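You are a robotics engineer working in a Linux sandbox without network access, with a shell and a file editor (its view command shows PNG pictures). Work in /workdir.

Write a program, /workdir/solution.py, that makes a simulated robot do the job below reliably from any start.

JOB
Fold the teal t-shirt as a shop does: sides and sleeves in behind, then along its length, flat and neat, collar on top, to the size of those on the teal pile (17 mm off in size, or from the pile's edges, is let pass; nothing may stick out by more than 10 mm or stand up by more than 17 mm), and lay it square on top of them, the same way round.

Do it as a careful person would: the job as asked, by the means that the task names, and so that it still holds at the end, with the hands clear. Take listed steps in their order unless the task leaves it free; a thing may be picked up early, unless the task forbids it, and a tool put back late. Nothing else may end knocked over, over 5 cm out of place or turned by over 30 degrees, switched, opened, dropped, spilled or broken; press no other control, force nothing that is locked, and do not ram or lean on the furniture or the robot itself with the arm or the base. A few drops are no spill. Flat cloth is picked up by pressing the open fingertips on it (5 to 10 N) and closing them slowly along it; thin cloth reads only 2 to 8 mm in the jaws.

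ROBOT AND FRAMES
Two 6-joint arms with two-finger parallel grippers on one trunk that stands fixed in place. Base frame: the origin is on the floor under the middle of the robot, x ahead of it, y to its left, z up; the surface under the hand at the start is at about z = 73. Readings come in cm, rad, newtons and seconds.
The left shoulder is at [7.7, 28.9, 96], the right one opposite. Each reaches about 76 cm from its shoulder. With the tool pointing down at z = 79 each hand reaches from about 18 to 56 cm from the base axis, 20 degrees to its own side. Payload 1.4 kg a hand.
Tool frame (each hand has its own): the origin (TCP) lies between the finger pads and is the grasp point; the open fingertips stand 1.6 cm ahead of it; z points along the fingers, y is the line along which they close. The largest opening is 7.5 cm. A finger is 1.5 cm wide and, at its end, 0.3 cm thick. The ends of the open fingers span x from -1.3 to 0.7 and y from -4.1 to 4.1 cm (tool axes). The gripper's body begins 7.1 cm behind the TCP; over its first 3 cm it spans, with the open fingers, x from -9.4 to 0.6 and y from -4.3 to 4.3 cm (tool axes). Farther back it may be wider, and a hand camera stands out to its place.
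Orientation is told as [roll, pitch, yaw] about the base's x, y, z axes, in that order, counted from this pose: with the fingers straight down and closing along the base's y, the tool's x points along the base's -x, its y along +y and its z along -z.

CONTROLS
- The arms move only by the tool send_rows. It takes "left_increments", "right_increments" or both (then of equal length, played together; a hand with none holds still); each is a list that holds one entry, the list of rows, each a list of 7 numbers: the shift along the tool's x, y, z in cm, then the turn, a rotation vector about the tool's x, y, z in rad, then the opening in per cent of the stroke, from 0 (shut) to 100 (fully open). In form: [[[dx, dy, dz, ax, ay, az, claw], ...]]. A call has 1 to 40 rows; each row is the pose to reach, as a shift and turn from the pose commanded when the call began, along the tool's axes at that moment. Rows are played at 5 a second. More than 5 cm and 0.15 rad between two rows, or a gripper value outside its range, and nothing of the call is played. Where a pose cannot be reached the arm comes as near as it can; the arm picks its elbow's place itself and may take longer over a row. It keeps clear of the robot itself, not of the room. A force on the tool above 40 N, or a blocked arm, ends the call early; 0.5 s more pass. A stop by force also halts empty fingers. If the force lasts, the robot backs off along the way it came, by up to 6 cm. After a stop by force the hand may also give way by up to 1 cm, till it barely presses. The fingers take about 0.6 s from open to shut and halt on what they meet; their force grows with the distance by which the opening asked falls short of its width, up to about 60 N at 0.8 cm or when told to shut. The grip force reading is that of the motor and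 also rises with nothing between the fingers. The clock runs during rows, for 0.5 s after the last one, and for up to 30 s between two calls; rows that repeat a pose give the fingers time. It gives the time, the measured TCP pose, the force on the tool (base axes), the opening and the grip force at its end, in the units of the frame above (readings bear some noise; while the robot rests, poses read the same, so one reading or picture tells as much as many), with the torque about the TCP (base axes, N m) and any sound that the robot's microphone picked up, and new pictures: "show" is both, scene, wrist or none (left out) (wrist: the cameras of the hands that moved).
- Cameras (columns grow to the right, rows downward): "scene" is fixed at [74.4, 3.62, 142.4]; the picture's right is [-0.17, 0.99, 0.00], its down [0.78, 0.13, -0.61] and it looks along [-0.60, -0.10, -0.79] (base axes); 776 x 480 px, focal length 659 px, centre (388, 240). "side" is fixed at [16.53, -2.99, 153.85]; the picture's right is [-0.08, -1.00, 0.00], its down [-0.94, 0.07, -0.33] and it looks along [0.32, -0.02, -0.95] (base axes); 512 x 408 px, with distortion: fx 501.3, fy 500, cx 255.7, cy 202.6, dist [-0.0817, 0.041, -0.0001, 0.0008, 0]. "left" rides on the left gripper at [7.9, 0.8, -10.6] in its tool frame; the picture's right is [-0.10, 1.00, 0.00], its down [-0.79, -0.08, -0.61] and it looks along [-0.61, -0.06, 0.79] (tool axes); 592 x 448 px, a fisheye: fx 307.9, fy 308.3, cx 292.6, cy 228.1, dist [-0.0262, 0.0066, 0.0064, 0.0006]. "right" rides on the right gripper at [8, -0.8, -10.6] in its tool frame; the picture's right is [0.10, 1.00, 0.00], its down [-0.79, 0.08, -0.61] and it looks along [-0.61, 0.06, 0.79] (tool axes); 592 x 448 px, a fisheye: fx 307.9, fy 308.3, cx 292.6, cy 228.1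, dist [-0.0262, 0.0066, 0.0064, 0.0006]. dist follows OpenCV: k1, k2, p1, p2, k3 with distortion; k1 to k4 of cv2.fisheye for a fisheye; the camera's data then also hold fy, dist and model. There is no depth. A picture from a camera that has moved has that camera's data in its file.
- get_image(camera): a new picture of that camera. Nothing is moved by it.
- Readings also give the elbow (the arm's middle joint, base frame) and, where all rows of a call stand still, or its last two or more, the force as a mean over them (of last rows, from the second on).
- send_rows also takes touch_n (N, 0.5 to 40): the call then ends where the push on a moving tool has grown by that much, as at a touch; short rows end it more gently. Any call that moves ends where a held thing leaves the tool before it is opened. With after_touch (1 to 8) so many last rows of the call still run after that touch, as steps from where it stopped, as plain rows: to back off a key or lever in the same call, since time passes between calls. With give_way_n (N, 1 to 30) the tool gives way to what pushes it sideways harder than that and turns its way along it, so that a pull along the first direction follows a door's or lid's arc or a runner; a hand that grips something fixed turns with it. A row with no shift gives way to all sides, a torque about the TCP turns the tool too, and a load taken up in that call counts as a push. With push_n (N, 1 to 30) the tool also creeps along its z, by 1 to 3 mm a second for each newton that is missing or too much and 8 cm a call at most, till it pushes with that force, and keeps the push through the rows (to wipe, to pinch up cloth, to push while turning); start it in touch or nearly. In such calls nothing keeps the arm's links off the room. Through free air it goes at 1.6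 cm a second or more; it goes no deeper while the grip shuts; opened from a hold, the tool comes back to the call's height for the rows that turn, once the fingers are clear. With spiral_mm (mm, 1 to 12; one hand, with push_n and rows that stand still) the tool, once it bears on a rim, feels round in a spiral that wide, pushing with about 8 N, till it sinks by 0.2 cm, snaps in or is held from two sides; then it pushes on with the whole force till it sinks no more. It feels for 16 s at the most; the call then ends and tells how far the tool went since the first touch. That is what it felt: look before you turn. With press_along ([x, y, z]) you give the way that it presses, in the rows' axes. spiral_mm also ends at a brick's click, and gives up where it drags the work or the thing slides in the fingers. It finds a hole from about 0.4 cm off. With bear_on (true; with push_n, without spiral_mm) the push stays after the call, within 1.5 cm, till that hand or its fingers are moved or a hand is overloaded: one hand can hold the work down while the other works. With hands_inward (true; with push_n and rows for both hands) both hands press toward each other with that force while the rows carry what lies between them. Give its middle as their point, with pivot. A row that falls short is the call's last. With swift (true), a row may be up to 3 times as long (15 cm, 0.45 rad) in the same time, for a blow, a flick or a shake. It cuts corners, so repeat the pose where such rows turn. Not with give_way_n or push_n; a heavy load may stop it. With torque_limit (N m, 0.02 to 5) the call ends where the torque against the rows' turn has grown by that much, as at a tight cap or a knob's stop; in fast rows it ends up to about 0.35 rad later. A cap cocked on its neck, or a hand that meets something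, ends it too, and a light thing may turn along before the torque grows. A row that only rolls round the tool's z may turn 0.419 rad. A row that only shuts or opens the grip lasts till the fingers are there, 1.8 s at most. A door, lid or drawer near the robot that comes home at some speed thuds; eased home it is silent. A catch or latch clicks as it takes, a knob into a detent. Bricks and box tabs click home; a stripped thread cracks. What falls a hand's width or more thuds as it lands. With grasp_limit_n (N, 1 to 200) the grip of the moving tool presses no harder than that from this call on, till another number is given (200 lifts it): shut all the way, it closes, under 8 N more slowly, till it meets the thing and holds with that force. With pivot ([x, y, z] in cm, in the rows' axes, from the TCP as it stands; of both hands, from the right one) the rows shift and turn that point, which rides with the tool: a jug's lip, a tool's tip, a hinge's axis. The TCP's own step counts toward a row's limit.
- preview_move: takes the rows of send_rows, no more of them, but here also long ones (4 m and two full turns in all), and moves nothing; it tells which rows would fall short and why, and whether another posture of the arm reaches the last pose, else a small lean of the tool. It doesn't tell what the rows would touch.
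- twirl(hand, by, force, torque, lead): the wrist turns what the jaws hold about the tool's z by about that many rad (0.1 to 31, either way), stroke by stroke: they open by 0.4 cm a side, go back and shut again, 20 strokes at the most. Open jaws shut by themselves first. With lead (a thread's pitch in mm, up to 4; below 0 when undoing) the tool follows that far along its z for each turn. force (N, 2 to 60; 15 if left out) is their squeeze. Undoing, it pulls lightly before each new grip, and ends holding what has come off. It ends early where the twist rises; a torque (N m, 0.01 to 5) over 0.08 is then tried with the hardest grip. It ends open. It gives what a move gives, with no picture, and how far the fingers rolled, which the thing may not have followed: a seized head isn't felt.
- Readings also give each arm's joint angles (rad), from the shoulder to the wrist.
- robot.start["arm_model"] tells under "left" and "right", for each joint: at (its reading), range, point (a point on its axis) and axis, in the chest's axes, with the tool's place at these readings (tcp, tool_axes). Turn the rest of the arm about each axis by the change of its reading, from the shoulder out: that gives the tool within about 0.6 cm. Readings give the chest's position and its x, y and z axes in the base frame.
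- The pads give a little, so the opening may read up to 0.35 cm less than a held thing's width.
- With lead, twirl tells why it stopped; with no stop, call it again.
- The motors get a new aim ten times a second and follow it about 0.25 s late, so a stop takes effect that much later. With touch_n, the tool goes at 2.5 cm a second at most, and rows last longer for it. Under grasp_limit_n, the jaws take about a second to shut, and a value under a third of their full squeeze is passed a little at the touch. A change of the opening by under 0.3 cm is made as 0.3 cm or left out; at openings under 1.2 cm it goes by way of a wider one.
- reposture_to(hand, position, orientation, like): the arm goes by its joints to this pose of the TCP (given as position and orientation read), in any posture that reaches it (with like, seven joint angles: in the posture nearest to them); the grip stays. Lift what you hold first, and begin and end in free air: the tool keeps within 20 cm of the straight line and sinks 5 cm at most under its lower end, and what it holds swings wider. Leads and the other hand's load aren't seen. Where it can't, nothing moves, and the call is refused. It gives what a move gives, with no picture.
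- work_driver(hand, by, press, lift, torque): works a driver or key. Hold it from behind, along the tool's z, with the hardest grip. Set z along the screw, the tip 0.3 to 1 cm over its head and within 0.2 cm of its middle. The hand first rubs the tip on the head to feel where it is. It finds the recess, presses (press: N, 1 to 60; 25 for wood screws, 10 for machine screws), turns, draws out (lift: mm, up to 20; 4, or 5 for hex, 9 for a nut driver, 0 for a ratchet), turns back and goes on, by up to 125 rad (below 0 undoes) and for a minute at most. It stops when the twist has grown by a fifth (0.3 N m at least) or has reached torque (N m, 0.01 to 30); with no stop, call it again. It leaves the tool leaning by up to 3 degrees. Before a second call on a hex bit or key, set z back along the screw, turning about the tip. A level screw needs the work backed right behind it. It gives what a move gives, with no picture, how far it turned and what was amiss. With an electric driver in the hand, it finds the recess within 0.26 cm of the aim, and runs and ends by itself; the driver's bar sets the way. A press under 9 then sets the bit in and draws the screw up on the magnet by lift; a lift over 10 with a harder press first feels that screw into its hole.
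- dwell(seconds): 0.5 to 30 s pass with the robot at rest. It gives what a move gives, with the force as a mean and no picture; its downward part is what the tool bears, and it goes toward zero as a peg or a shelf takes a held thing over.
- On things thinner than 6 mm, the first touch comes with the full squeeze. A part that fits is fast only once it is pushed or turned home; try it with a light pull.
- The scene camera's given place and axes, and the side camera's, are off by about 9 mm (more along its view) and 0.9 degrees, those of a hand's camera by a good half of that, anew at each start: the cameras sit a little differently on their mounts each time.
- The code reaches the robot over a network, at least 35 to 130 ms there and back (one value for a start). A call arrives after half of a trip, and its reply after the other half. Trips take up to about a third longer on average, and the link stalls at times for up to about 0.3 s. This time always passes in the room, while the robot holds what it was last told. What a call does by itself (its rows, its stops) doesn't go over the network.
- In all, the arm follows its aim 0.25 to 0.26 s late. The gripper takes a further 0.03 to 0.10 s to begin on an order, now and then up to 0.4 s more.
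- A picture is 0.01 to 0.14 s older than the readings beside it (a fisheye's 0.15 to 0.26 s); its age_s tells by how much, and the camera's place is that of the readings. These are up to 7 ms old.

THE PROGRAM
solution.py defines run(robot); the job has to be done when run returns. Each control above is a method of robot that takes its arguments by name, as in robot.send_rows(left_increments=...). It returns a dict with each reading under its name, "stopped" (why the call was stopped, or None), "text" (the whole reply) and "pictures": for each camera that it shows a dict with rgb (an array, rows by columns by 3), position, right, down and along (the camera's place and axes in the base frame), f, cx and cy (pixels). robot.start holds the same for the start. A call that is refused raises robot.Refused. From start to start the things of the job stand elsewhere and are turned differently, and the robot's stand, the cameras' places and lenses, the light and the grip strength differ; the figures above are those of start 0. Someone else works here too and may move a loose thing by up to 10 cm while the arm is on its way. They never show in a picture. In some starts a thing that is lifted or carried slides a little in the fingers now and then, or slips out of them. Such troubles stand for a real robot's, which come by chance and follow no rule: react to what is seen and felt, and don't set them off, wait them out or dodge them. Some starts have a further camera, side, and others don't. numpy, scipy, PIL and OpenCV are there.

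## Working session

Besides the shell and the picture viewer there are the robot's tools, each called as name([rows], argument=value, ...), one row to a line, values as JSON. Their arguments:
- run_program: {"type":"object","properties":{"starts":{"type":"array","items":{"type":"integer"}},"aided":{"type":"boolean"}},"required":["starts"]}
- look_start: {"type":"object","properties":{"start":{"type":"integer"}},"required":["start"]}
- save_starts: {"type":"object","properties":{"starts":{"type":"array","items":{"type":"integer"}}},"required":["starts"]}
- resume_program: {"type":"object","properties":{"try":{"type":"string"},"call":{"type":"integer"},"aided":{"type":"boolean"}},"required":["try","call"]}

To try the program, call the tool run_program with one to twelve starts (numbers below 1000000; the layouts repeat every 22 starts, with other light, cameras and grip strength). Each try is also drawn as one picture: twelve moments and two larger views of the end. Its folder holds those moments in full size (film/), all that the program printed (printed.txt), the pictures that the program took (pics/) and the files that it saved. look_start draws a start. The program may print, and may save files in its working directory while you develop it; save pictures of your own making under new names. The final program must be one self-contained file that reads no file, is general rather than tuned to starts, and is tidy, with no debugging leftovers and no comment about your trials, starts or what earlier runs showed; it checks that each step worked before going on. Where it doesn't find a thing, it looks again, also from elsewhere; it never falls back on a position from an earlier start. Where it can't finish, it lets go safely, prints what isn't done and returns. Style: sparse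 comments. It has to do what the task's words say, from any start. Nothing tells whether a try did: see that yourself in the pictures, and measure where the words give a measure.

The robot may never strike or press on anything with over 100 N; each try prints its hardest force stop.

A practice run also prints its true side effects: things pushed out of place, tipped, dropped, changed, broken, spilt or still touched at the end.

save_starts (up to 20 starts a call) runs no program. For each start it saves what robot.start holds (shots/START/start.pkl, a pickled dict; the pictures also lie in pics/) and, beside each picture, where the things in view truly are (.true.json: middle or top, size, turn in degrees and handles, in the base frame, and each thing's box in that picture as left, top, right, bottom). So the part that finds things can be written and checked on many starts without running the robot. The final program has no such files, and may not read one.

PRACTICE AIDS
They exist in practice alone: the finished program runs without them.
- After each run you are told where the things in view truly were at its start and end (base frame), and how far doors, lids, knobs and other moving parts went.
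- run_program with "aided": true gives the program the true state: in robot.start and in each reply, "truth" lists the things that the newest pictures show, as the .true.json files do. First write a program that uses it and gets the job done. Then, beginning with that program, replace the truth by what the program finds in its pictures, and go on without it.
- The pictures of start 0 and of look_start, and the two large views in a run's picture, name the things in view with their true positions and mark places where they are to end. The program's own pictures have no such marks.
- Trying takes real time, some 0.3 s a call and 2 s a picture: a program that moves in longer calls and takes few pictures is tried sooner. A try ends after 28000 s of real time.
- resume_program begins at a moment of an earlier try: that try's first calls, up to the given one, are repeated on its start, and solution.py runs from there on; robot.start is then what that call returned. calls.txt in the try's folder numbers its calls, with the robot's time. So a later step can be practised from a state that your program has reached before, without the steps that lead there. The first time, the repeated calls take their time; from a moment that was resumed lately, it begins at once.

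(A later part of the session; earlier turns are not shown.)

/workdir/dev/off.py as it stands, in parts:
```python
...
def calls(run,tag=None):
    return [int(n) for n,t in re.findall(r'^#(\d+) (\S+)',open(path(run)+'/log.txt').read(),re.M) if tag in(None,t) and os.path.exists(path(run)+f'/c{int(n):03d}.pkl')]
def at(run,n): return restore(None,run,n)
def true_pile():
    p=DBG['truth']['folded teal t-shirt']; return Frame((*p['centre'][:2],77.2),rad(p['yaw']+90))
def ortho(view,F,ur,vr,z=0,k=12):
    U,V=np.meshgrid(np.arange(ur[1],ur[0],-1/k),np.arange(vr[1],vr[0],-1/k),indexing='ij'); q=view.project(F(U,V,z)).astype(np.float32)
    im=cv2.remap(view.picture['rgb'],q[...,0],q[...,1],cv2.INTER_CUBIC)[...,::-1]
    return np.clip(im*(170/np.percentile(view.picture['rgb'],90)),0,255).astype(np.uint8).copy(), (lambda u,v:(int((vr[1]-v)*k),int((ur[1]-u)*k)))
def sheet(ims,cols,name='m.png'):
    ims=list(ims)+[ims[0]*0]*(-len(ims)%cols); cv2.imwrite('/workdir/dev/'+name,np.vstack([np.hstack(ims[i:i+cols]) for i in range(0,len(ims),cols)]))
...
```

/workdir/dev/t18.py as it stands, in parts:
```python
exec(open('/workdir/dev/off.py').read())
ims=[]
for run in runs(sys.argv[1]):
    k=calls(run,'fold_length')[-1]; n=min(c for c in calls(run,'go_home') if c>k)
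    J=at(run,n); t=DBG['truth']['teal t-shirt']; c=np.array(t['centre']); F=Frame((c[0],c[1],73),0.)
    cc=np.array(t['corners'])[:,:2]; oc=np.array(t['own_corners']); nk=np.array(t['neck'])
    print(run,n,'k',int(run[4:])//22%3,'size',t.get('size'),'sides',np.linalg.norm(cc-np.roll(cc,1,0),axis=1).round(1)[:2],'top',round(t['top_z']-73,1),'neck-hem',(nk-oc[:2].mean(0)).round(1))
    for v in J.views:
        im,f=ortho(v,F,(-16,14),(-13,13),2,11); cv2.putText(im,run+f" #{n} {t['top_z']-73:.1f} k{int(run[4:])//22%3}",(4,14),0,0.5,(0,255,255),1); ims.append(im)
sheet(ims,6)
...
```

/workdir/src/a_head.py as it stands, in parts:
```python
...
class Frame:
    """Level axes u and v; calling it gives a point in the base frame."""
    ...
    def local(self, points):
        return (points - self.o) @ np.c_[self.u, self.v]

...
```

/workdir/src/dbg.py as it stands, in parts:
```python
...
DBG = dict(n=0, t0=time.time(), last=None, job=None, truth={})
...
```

View /workdir/dev/m.png

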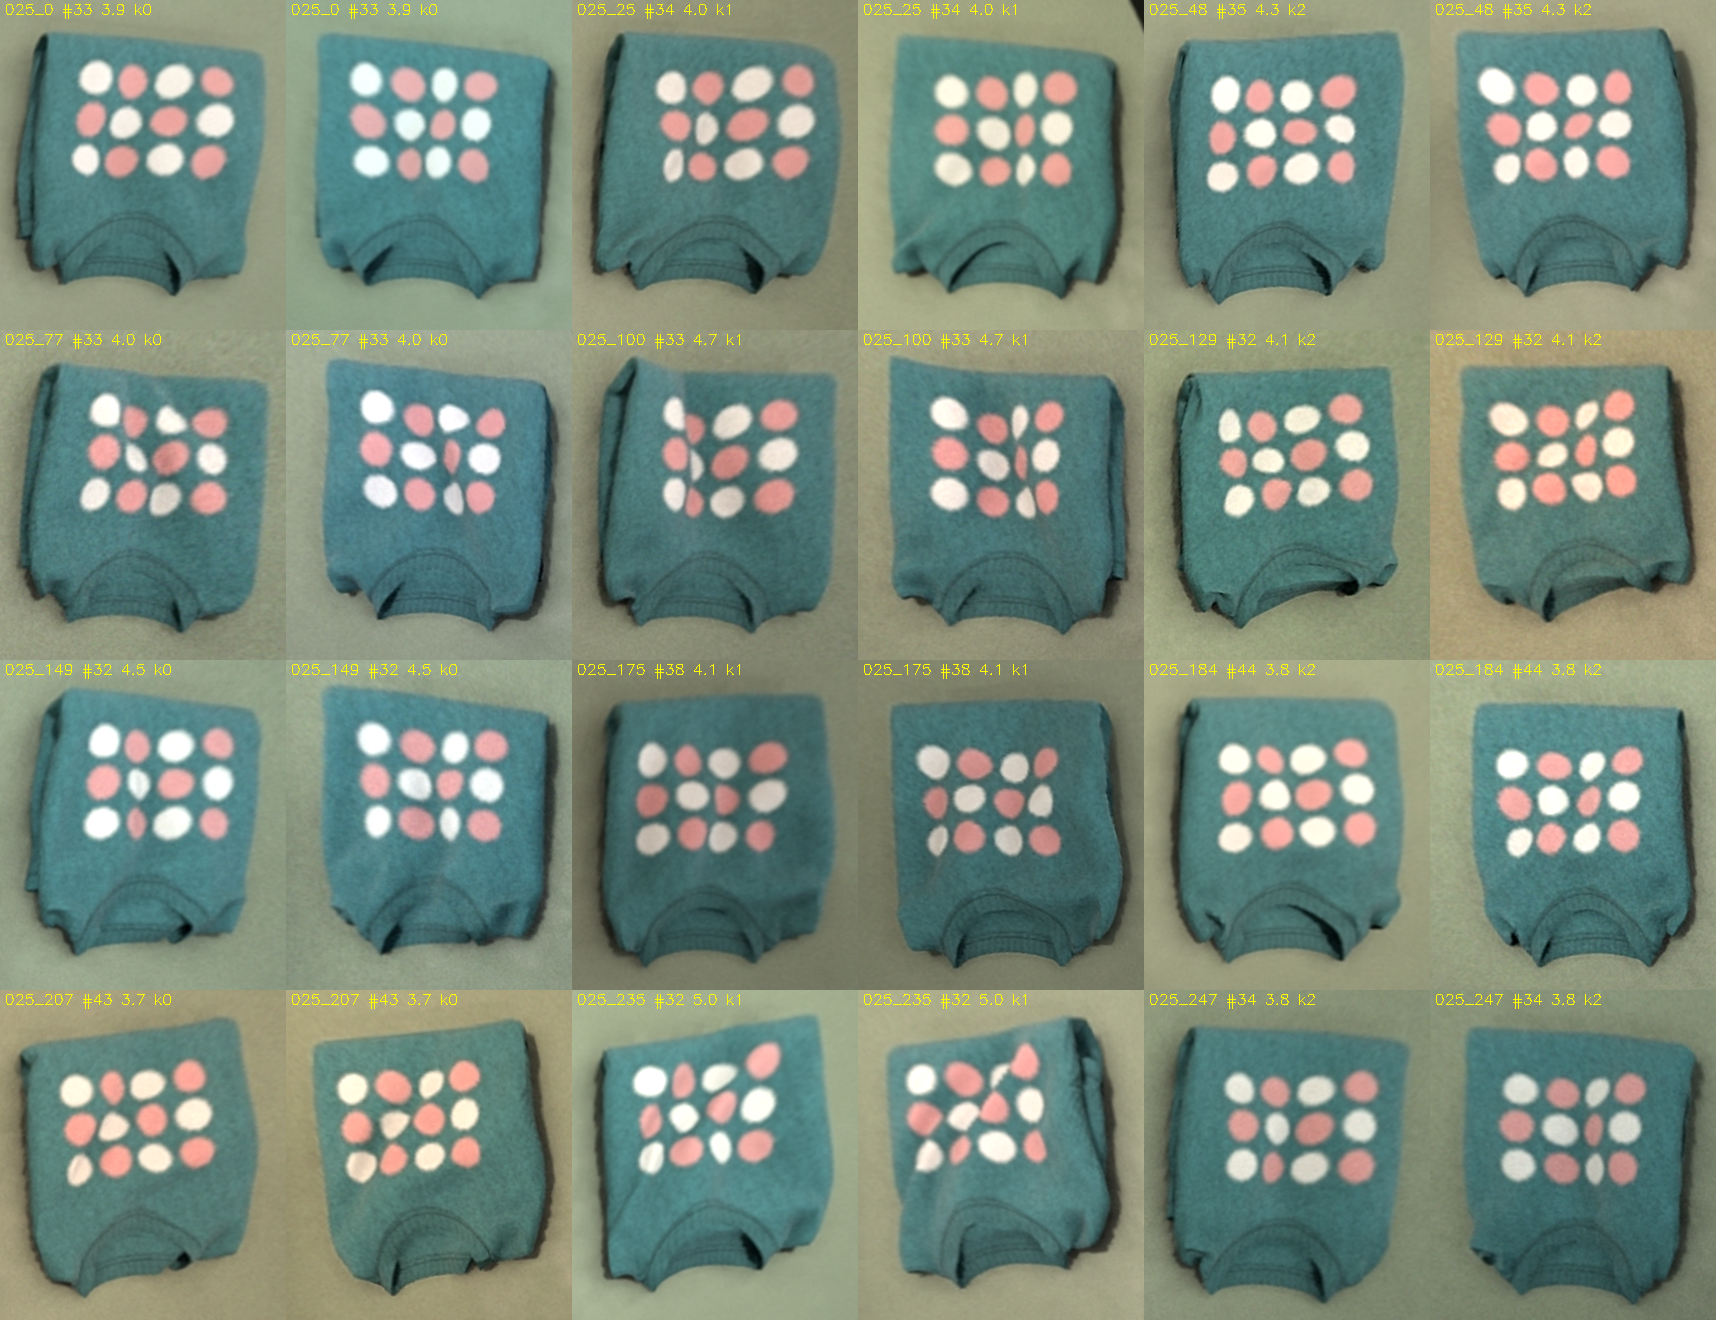

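```bash
cd /workdir; cat > dev/t19.py <<'E'
exec(open('/workdir/dev/off.py').read())
ims=[]
for run in sys.argv[1].split(','):
    k=calls(run,'fold_length')[-1]; n0=min(c for c in calls(run,'go_home') if c>k); hs=calls(run,'hover')
    for n in [n0,hs[3],hs[4]]+[c for c in calls(run,'go_home') if c>n0][:1]:
        J=at(run,n); t=DBG['truth']['teal t-shirt']; c=np.array(t['centre']); nk=np.array(t['neck']); F=Frame((c[0],c[1],73),np.arctan2(*(nk-c)[1::-1]))
        cc=np.array(t['corners'])[:,:2]; oc=np.array(t['own_corners']); B=true_pile().at(0,-26.5)
        print(run,n,'corners',F.local(np.array(t['corners'])).round(1).tolist(),'top',round(t['top_z']-73,1),'hem',F.local(oc[:2]).round(1).tolist(),'in B',B.local(c).round(1),np.degrees(F.yaw-B.yaw).round(0))
        im,f=ortho(J.views[0],F,(-15,16),(-14,14),2,14); cv2.putText(im,run+f" #{n} {t['top_z']-73:.1f}",(4,14),0,0.5,(0,255,255),1); ims.append(im)
sheet(ims,4)
E
python3 dev/t19.py 025_0,025_129,025_175,025_247; grep -A2 -E '^#.* slide' runs/025_start129/log.txt | tail -12 | cut -c1-170
```

```text
025_0 33 corners [[11.4, -8.4], [10.4, 10.1], [-9.2, 9.7], [-9.3, -10.3]] top 3.9 hem [[8.2, 2.5], [8.3, -4.6]] in B [  8.3 -10.9] 191.0
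025_0 41 corners [[-8.7, 10.2], [-9.6, -9.6], [11.6, -7.9], [10.7, 8.9]] top 3.7 hem [[8.3, 2.1], [8.2, -4.7]] in B [-0.9  1.6] 4.0
025_0 42 corners [[-8.7, 10.2], [-9.6, -9.6], [11.6, -7.9], [10.7, 8.9]] top 3.7 hem [[8.3, 2.1], [8.2, -4.7]] in B [-0.9  1.6] 4.0
025_0 44 corners [[-8.7, 10.2], [-9.6, -9.6], [11.6, -7.9], [10.7, 8.9]] top 3.7 hem [[8.3, 2.1], [8.2, -4.7]] in B [-0.9  1.6] 4.0
025_129 32 corners [[-10.4, -7.4], [9.8, -9.3], [11.0, 8.3], [-8.2, 10.2]] top 4.1 hem [[8.4, 1.2], [6.6, -5.1]] in B [-19.2 -18.5] -201.0
025_129 41 corners [[10.5, 8.5], [-8.2, 9.9], [-10.4, -6.9], [10.8, -8.7]] top 4.2 hem [[8.6, 0.6], [6.7, -5.2]] in B [-1.5  0.1] 6.0
025_129 42 corners [[10.5, 8.5], [-8.2, 9.9], [-10.4, -6.9], [10.8, -8.7]] top 4.2 hem [[8.6, 0.6], [6.7, -5.2]] in B [-1.5  0.1] 6.0
025_129 44 corners [[10.5, 8.5], [-8.2, 9.9], [-10.4, -6.9], [10.8, -8.7]] top 4.2 hem [[8.6, 0.6], [6.7, -5.2]] in B [-1.5  0.1] 6.0
025_175 38 corners [[-9.1, -9.6], [13.1, -7.5], [10.8, 9.5], [-10.4, 8.1]] top 4.1 hem [[6.0, 3.4], [7.0, -2.6]] in B [ 13.6 -18.6] 198.0
025_175 46 corners [[-10.0, 8.5], [-9.2, -9.0], [12.9, -7.0], [10.9, 8.0]] top 4.2 hem [[6.2, 3.0], [7.0, -3.0]] in B [-0.5  0.9] -17.0
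025_175 47 corners [[-10.0, 8.5], [-9.2, -9.0], [12.9, -7.0], [10.9, 8.0]] top 4.2 hem [[6.2, 3.0], [7.0, -3.0]] in B [-0.5  0.9] -17.0
025_175 49 corners [[-10.0, 8.5], [-9.2, -9.0], [12.9, -7.0], [10.9, 8.0]] top 4.2 hem [[6.2, 3.0], [7.0, -3.0]] in B [-0.5  0.9] -17.0
025_247 34 corners [[10.9, -8.6], [11.8, 8.4], [-9.4, 9.5], [-10.0, -9.5]] top 3.8 hem [[7.0, 3.4], [6.8, -4.7]] in B [ 17.1 -16.9] 206.0
025_247 42 corners [[-8.8, 9.9], [-10.3, -8.6], [10.9, -8.6], [14.2, 4.7]] top 3.6 hem [[7.0, 2.6], [6.7, -5.3]] in B [-2.1  0.6] 7.0
025_247 43 corners [[-8.8, 9.9], [-10.3, -8.6], [10.9, -8.6], [14.2, 4.7]] top 3.6 hem [[7.0, 2.6], [6.7, -5.3]] in B [-2.1  0.6] 7.0
025_247 45 corners [[-8.8, 9.9], [-10.3, -8.6], [10.9, -8.6], [14.2, 4.7]] top 3.6 hem [[7.0, 2.6], [6.7, -5.3]] in B [-2.1  0.6] 7.0
#23 go_home t=83.4 real=817  
--
#37 slide t=124.1 real=1062  
    l [39.12  0.93 77.36] err [-0.83  0.39 -0.24] [ 1.   1.5 -0.3] F [1.5, -0.2, 2.3] w 7.45 g 0.0
    r [ 32.   -30.11  95.11] err [-0.   -0.11  0.11] [-0.2 -0.6 -0. ] F [5.5, 1.4, 2.0] w 0.0 g 38.3
#38 slide t=132.7 real=1153  
    l [46.77 24.16 73.32] err [-0.31 -0.36 -0.28] [-0.3  0.3 -1.6] F [8.2, -1.9, 1.7] w 7.42 g 0.1
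#39 slide t=134.2 real=1166  
    l [47.33 26.17 73.29] err [-0.39 -0.45 -0.31] [-0.2  0.4 -1.1] F [8.9, -1.2, 0.9] w 7.42 g 0.0
#40 slide t=135.3 real=1176  
    l [48.36 26.76 79.71] err [0.64 0.13 0.11] [ 0.3 -1.3  0.4] F [-1.0, 0.4, -3.0] w 7.45 g 0.1
#41 hover t=138.4 real=1180  
```

View /workdir/dev/m.png

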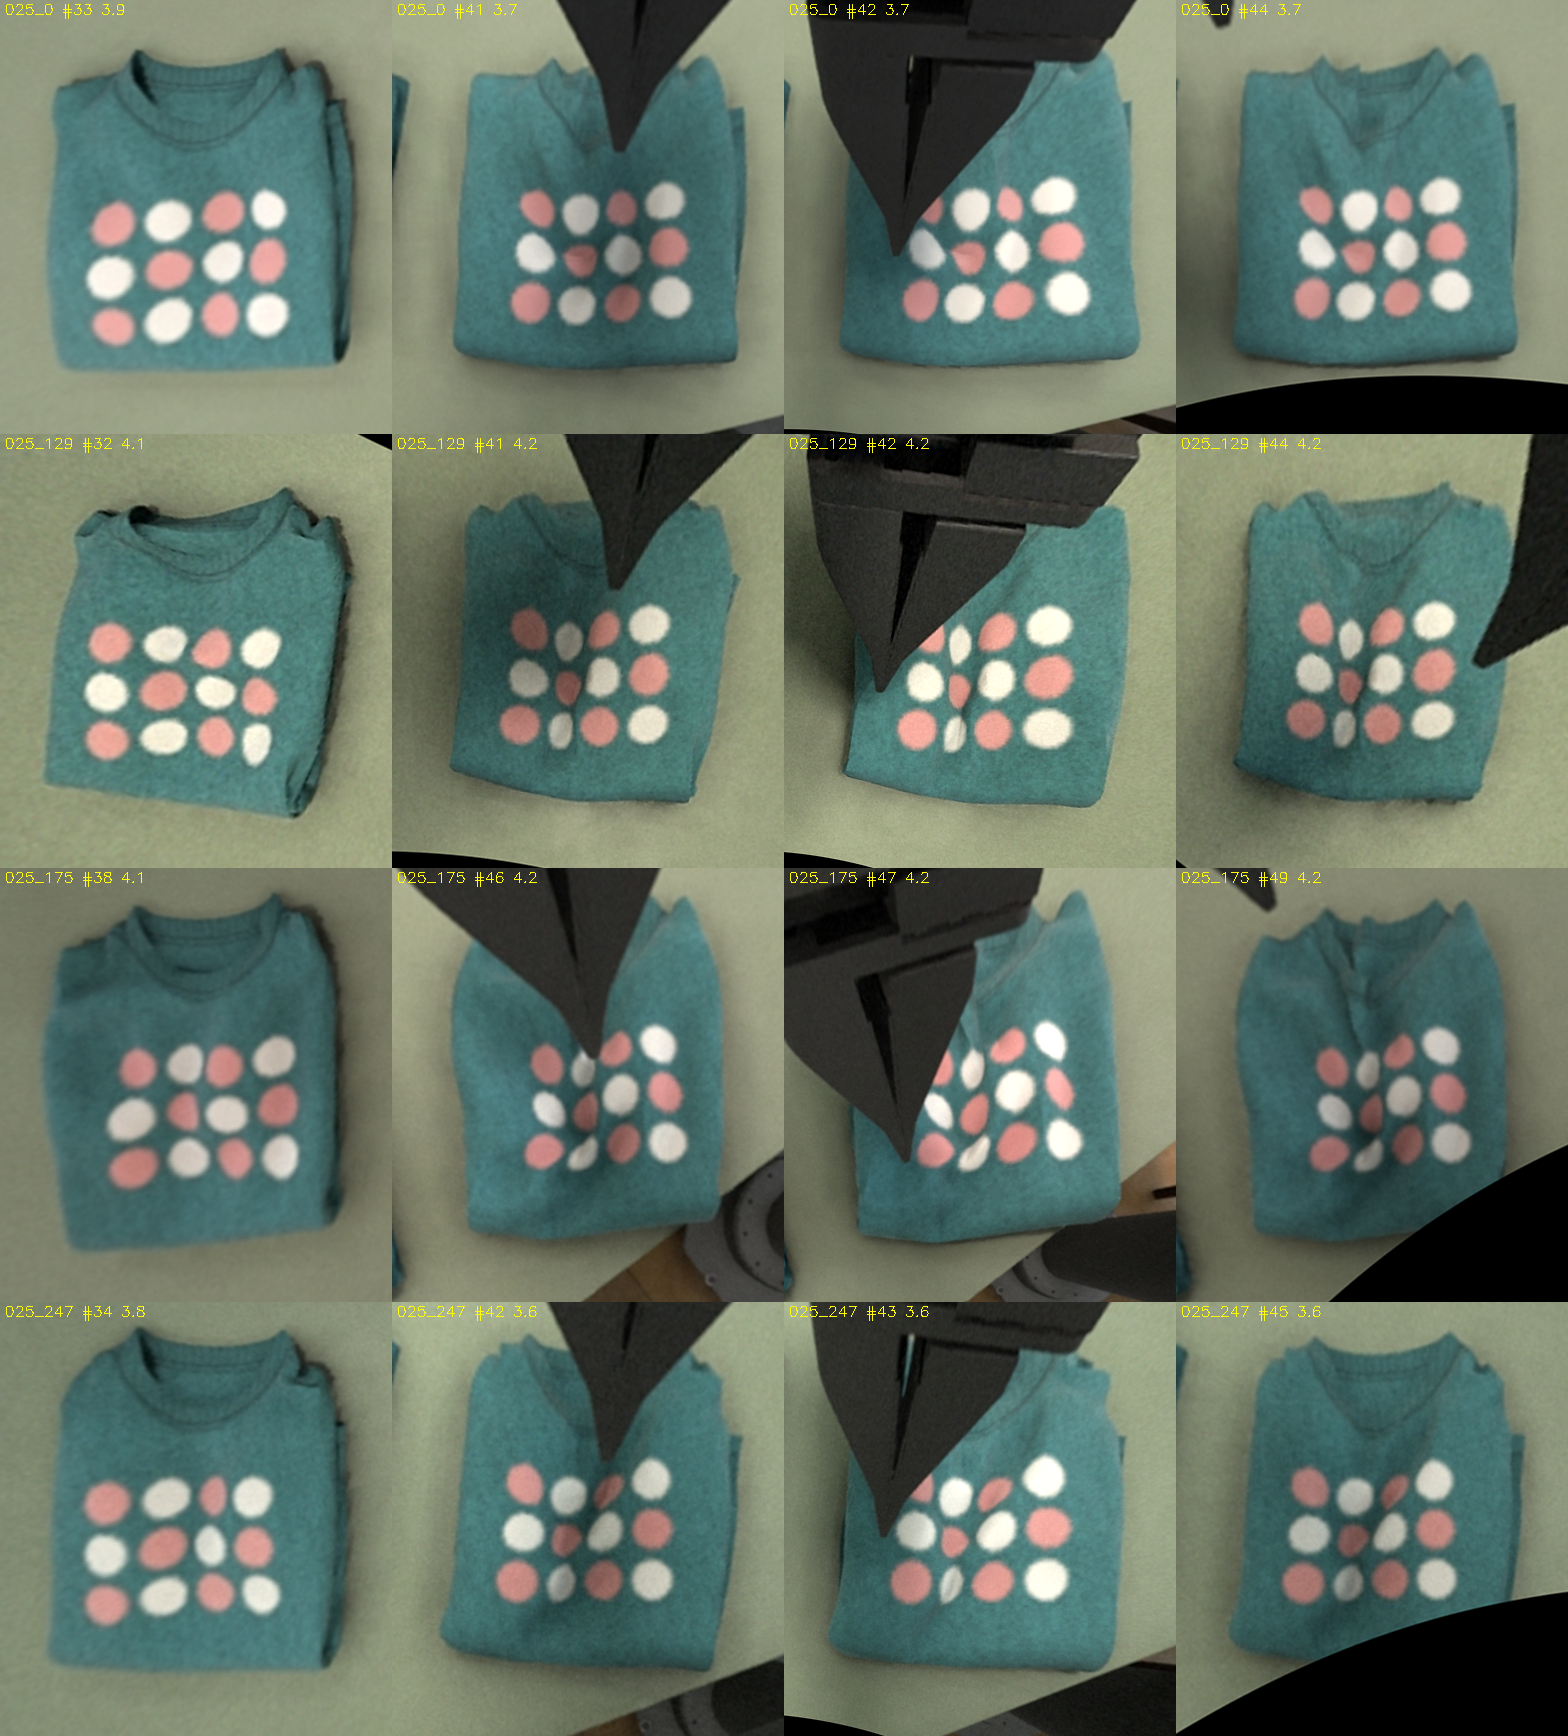

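```bash
cd /workdir; for s in 175 184 207; do echo == $s; grep -B12 -A2 -E '^#.*stopped in row' runs/025_start$s/log.txt | grep -vE '^      (du|dv|neck|view)' | cut -c1-260; done; grep -h -B1 -A6 'stopped in row' runs/025_start175/calls.txt | cut -c1-300 | head
```

```text
== 175
    T [[20.5, -4.2, 71.4], [19.7, 2.0, 71.8], [51.8, -1.9, 75.0], [53.6, 4.2, 74.9]] [62.1, 0.2, 73.2] top 75.8
  FIT aim strip [18.42 -0.88 73.  ] 1.6 cpu 0.04
#25 fold_length t=88.9 real=792  
    l [59.63  7.64 76.34] err [-0.27 -0.   -0.16] [ 0.1  0.4 -0.2] F [-14.0, 4.4, 0.5] w 4.64 g 0.0
    r [59.67 -8.43 76.16] err [-0.18 -0.25 -0.34] [ 0.1  0.2 -0.1] F [-13.6, -5.1, -0.1] w 4.64 g 0.0
#26 pinch t=91.3 real=809 stopped in row 7 (left hand): the force on the tool passed its limit at 40 N (the readings are from after the stop); the commanded pose is now the measured one 
    l [59.3   7.79 73.54] err [-0.6   0.15 -0.41] [ 0.6  1.1 -0.1] F [-0.5, 0.4, 2.5] w 4.64 g 0.1
    r [59.33 -8.51 73.66] err [-0.51 -0.32 -0.29] [-0.6  0.9 -0.4] F [-0.9, 0.2, 2.2] w 4.63 g 0.1
--
#30 fold_length t=102.6 real=864  
    l [59.91  7.95 76.36] err [-0.16  0.   -0.14] [-0.   0.2 -0.1] F [-13.8, 3.6, 0.2] w 4.61 g 0.0
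    r [59.5  -8.84 76.09] err [-0.44 -0.25 -0.41] [ 0.   1.  -0.2] F [-13.3, -4.3, 1.5] w 4.59 g 0.0
#31 pinch t=104.8 real=877  
    l [59.42  8.2  73.33] err [-0.65  0.25 -0.62] [ 0.6  1.  -0.2] F [-4.5, 0.5, 9.9] w 4.59 g 0.0
    r [59.45 -8.98 73.38] err [-0.48 -0.4  -0.58] [-0.6  1.1 -0.6] F [-1.6, -0.8, 9.8] w 4.57 g 0.0
#32 pinch t=118.5 real=1039 stopped in row 8 (right hand): the held thing left the tool; the commanded pose is now the measured one 
    l [59.35  7.32 73.72] err [-0.71 -0.63 -0.03] [-2.2  1.1 -1.6] F [-0.4, 0.7, 2.4] w 0.45 g 2.6
    r [59.15 -7.83 73.75] err [-0.78  0.75 -0.  ] [2.3 1.8 0.1] F [-0.3, 0.1, 2.6] w 0.52 g 4.0
== 184
    T [[19.8, -4.0, 74.8], [20.7, 1.6, 74.4], [53.8, -2.8, 74.8], [53.1, 4.6, 75.4]] [62.3, 0.4, 73.2] top 75.7
  FIT aim strip [18.99 -0.27 73.  ] 0.5 cpu 0.04
#28 fold_length t=98.0 real=786  
    l [60.1   8.68 76.3 ] err [-0.4   0.13 -0.2 ] [0.2 0.5 0. ] F [-15.2, 3.1, 0.8] w 4.6 g 0.1
    r [59.98 -8.67 76.25] err [-0.33 -0.18 -0.25] [ 0.  1. -0.] F [-13.2, -3.1, 1.7] w 4.6 g 0.1
#29 pinch t=100.3 real=805 stopped in row 7 (right hand): the force on the tool passed its limit at 40 N (the readings are from after the stop); the commanded pose is now the measured one 
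    l [59.9   8.61 73.72] err [-0.6   0.06 -0.23] [ 0.4  1.3 -0. ] F [-0.7, 0.2, 2.6] w 4.6 g 0.1
    r [59.82 -8.77 73.25] err [-0.49 -0.28 -0.75] [-0.6  1.  -0.2] F [-0.5, -0.7, 1.5] w 4.58 g 0.1
== 207
    T [[24.3, -14.2, 73.2], [26.3, 6.4, 75.5], [57.5, -5.6, 75.4], [58.4, -24.7, 73.2]] [68.0, 0.2, 73.2] top 75.7
  FIT aim half [25.42  2.24 73.  ] -2.5 cpu 0.05
#17 pinch t=57.4 real=463  
    l [ 27.6  -12.31  73.26] err [-0.21  0.16  0.22] [0.3 0.3 0.3] F [-2.6, 4.1, 11.9] w 4.5 g 0.1
    r [ 56.42 -22.54  73.27] err [-0.14 -0.07 -0.08] [-0.   0.1 -0.1] F [3.4, 0.7, 11.2] w 4.5 g 0.1
#18 pinch t=71.5 real=651 stopped in row 7 (left hand): the held thing left the tool; the commanded pose is now the measured one 
    l [ 27.39 -11.48  73.46] err [-0.42  0.98  0.45] [2.1 0.8 0.4] F [1.5, -1.7, 2.2] w 0.96 g 1.4
    r [ 56.6  -21.41  73.53] err [0.03 1.07 0.22] [ 2.3 -0.4  0.9] F [-0.8, 0.1, 3.7] w 1.29 g 0.0
#19 pinch t=73.4 real=679 stopped in row 2 (left hand): the held thing left the tool; the commanded pose is now the measured one 
    l [ 27.53 -11.85  73.52] err [-0.28  0.61  0.52] [ 1.3  0.7 -0.4] F [1.2, -0.7, 3.3] w 0.48 g 2.7
    r [ 56.6  -21.58  73.55] err [0.04 0.89 0.24] [ 2.1 -0.1  0.7] F [0.3, -0.2, 2.9] w 0.3 g 33.2
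--
    T [[19.3, -6.5, 74.5], [19.6, 0.8, 75.3], [51.6, -4.0, 74.8], [52.3, 3.0, 75.3]] [61.9, -0.6, 73.2] top 75.8
  FIT aim strip [18.76 -2.07 73.  ] 2.3 cpu 0.04
#30 fold_length t=99.9 real=856  
    l [60.    7.25 76.16] err [-0.28  0.09 -0.34] [ 0.2  0.7 -0.2] F [-13.8, 4.6, 1.7] w 4.62 g 0.1
    r [60.16 -8.94 76.21] err [-0.33 -0.09 -0.29] [-0.1  0.6  0.2] F [-16.3, -5.2, 1.0] w 4.59 g 0.2
#31 pinch t=102.2 real=874 stopped in row 7 (left hand): the force on the tool passed its limit at 40 N (the readings are from after the stop); the commanded pose is now the measured one 
    l [59.59  7.5  72.88] err [-0.7   0.35 -1.11] [0.6 1.2 0.4] F [1.7, -0.5, -0.1] w 4.62 g 0.1
    r [60.33 -8.89 73.92] err [-0.15 -0.05 -0.03] [-0.8  0.3 -0.2] F [-1.6, -0.7, 3.3] w 4.59 g 0.1
--
#35 fold_length t=112.8 real=931  
    l [60.39  7.28 76.01] err [-0.29  0.02 -0.49] [ 0.3  0.5 -0.2] F [-13.7, 3.4, 1.7] w 4.59 g 0.1
    r [60.03 -9.1  76.03] err [-0.51 -0.07 -0.47] [-0.   1.   0.3] F [-13.9, -5.1, 1.9] w 4.59 g 0.1
#36 pinch t=114.8 real=942  
    l [59.68  7.89 72.82] err [-1.01  0.63 -1.17] [1.1 2.  0.1] F [-0.1, -0.5, 10.0] w 4.56 g 0.1
    r [60.15 -9.18 73.56] err [-0.39 -0.15 -0.39] [-0.4  0.9 -0.3] F [-3.6, -1.7, 11.2] w 4.59 g 0.0
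#37 pinch t=119.3 real=986 stopped in row 7 (right hand): the held thing left the tool; the commanded pose is now the measured one 
    l [59.42  6.87 72.95] err [-1.27 -0.39 -0.85] [-1.2  2.3 -1.6] F [0.8, -0.7, 2.1] w 1.02 g 1.1
    r [59.99 -8.34 74.  ] err [-0.55  0.69  0.25] [ 2.3  1.4 -0.1] F [-2.2, -0.9, 3.2] w 1.05 g 1.2
```

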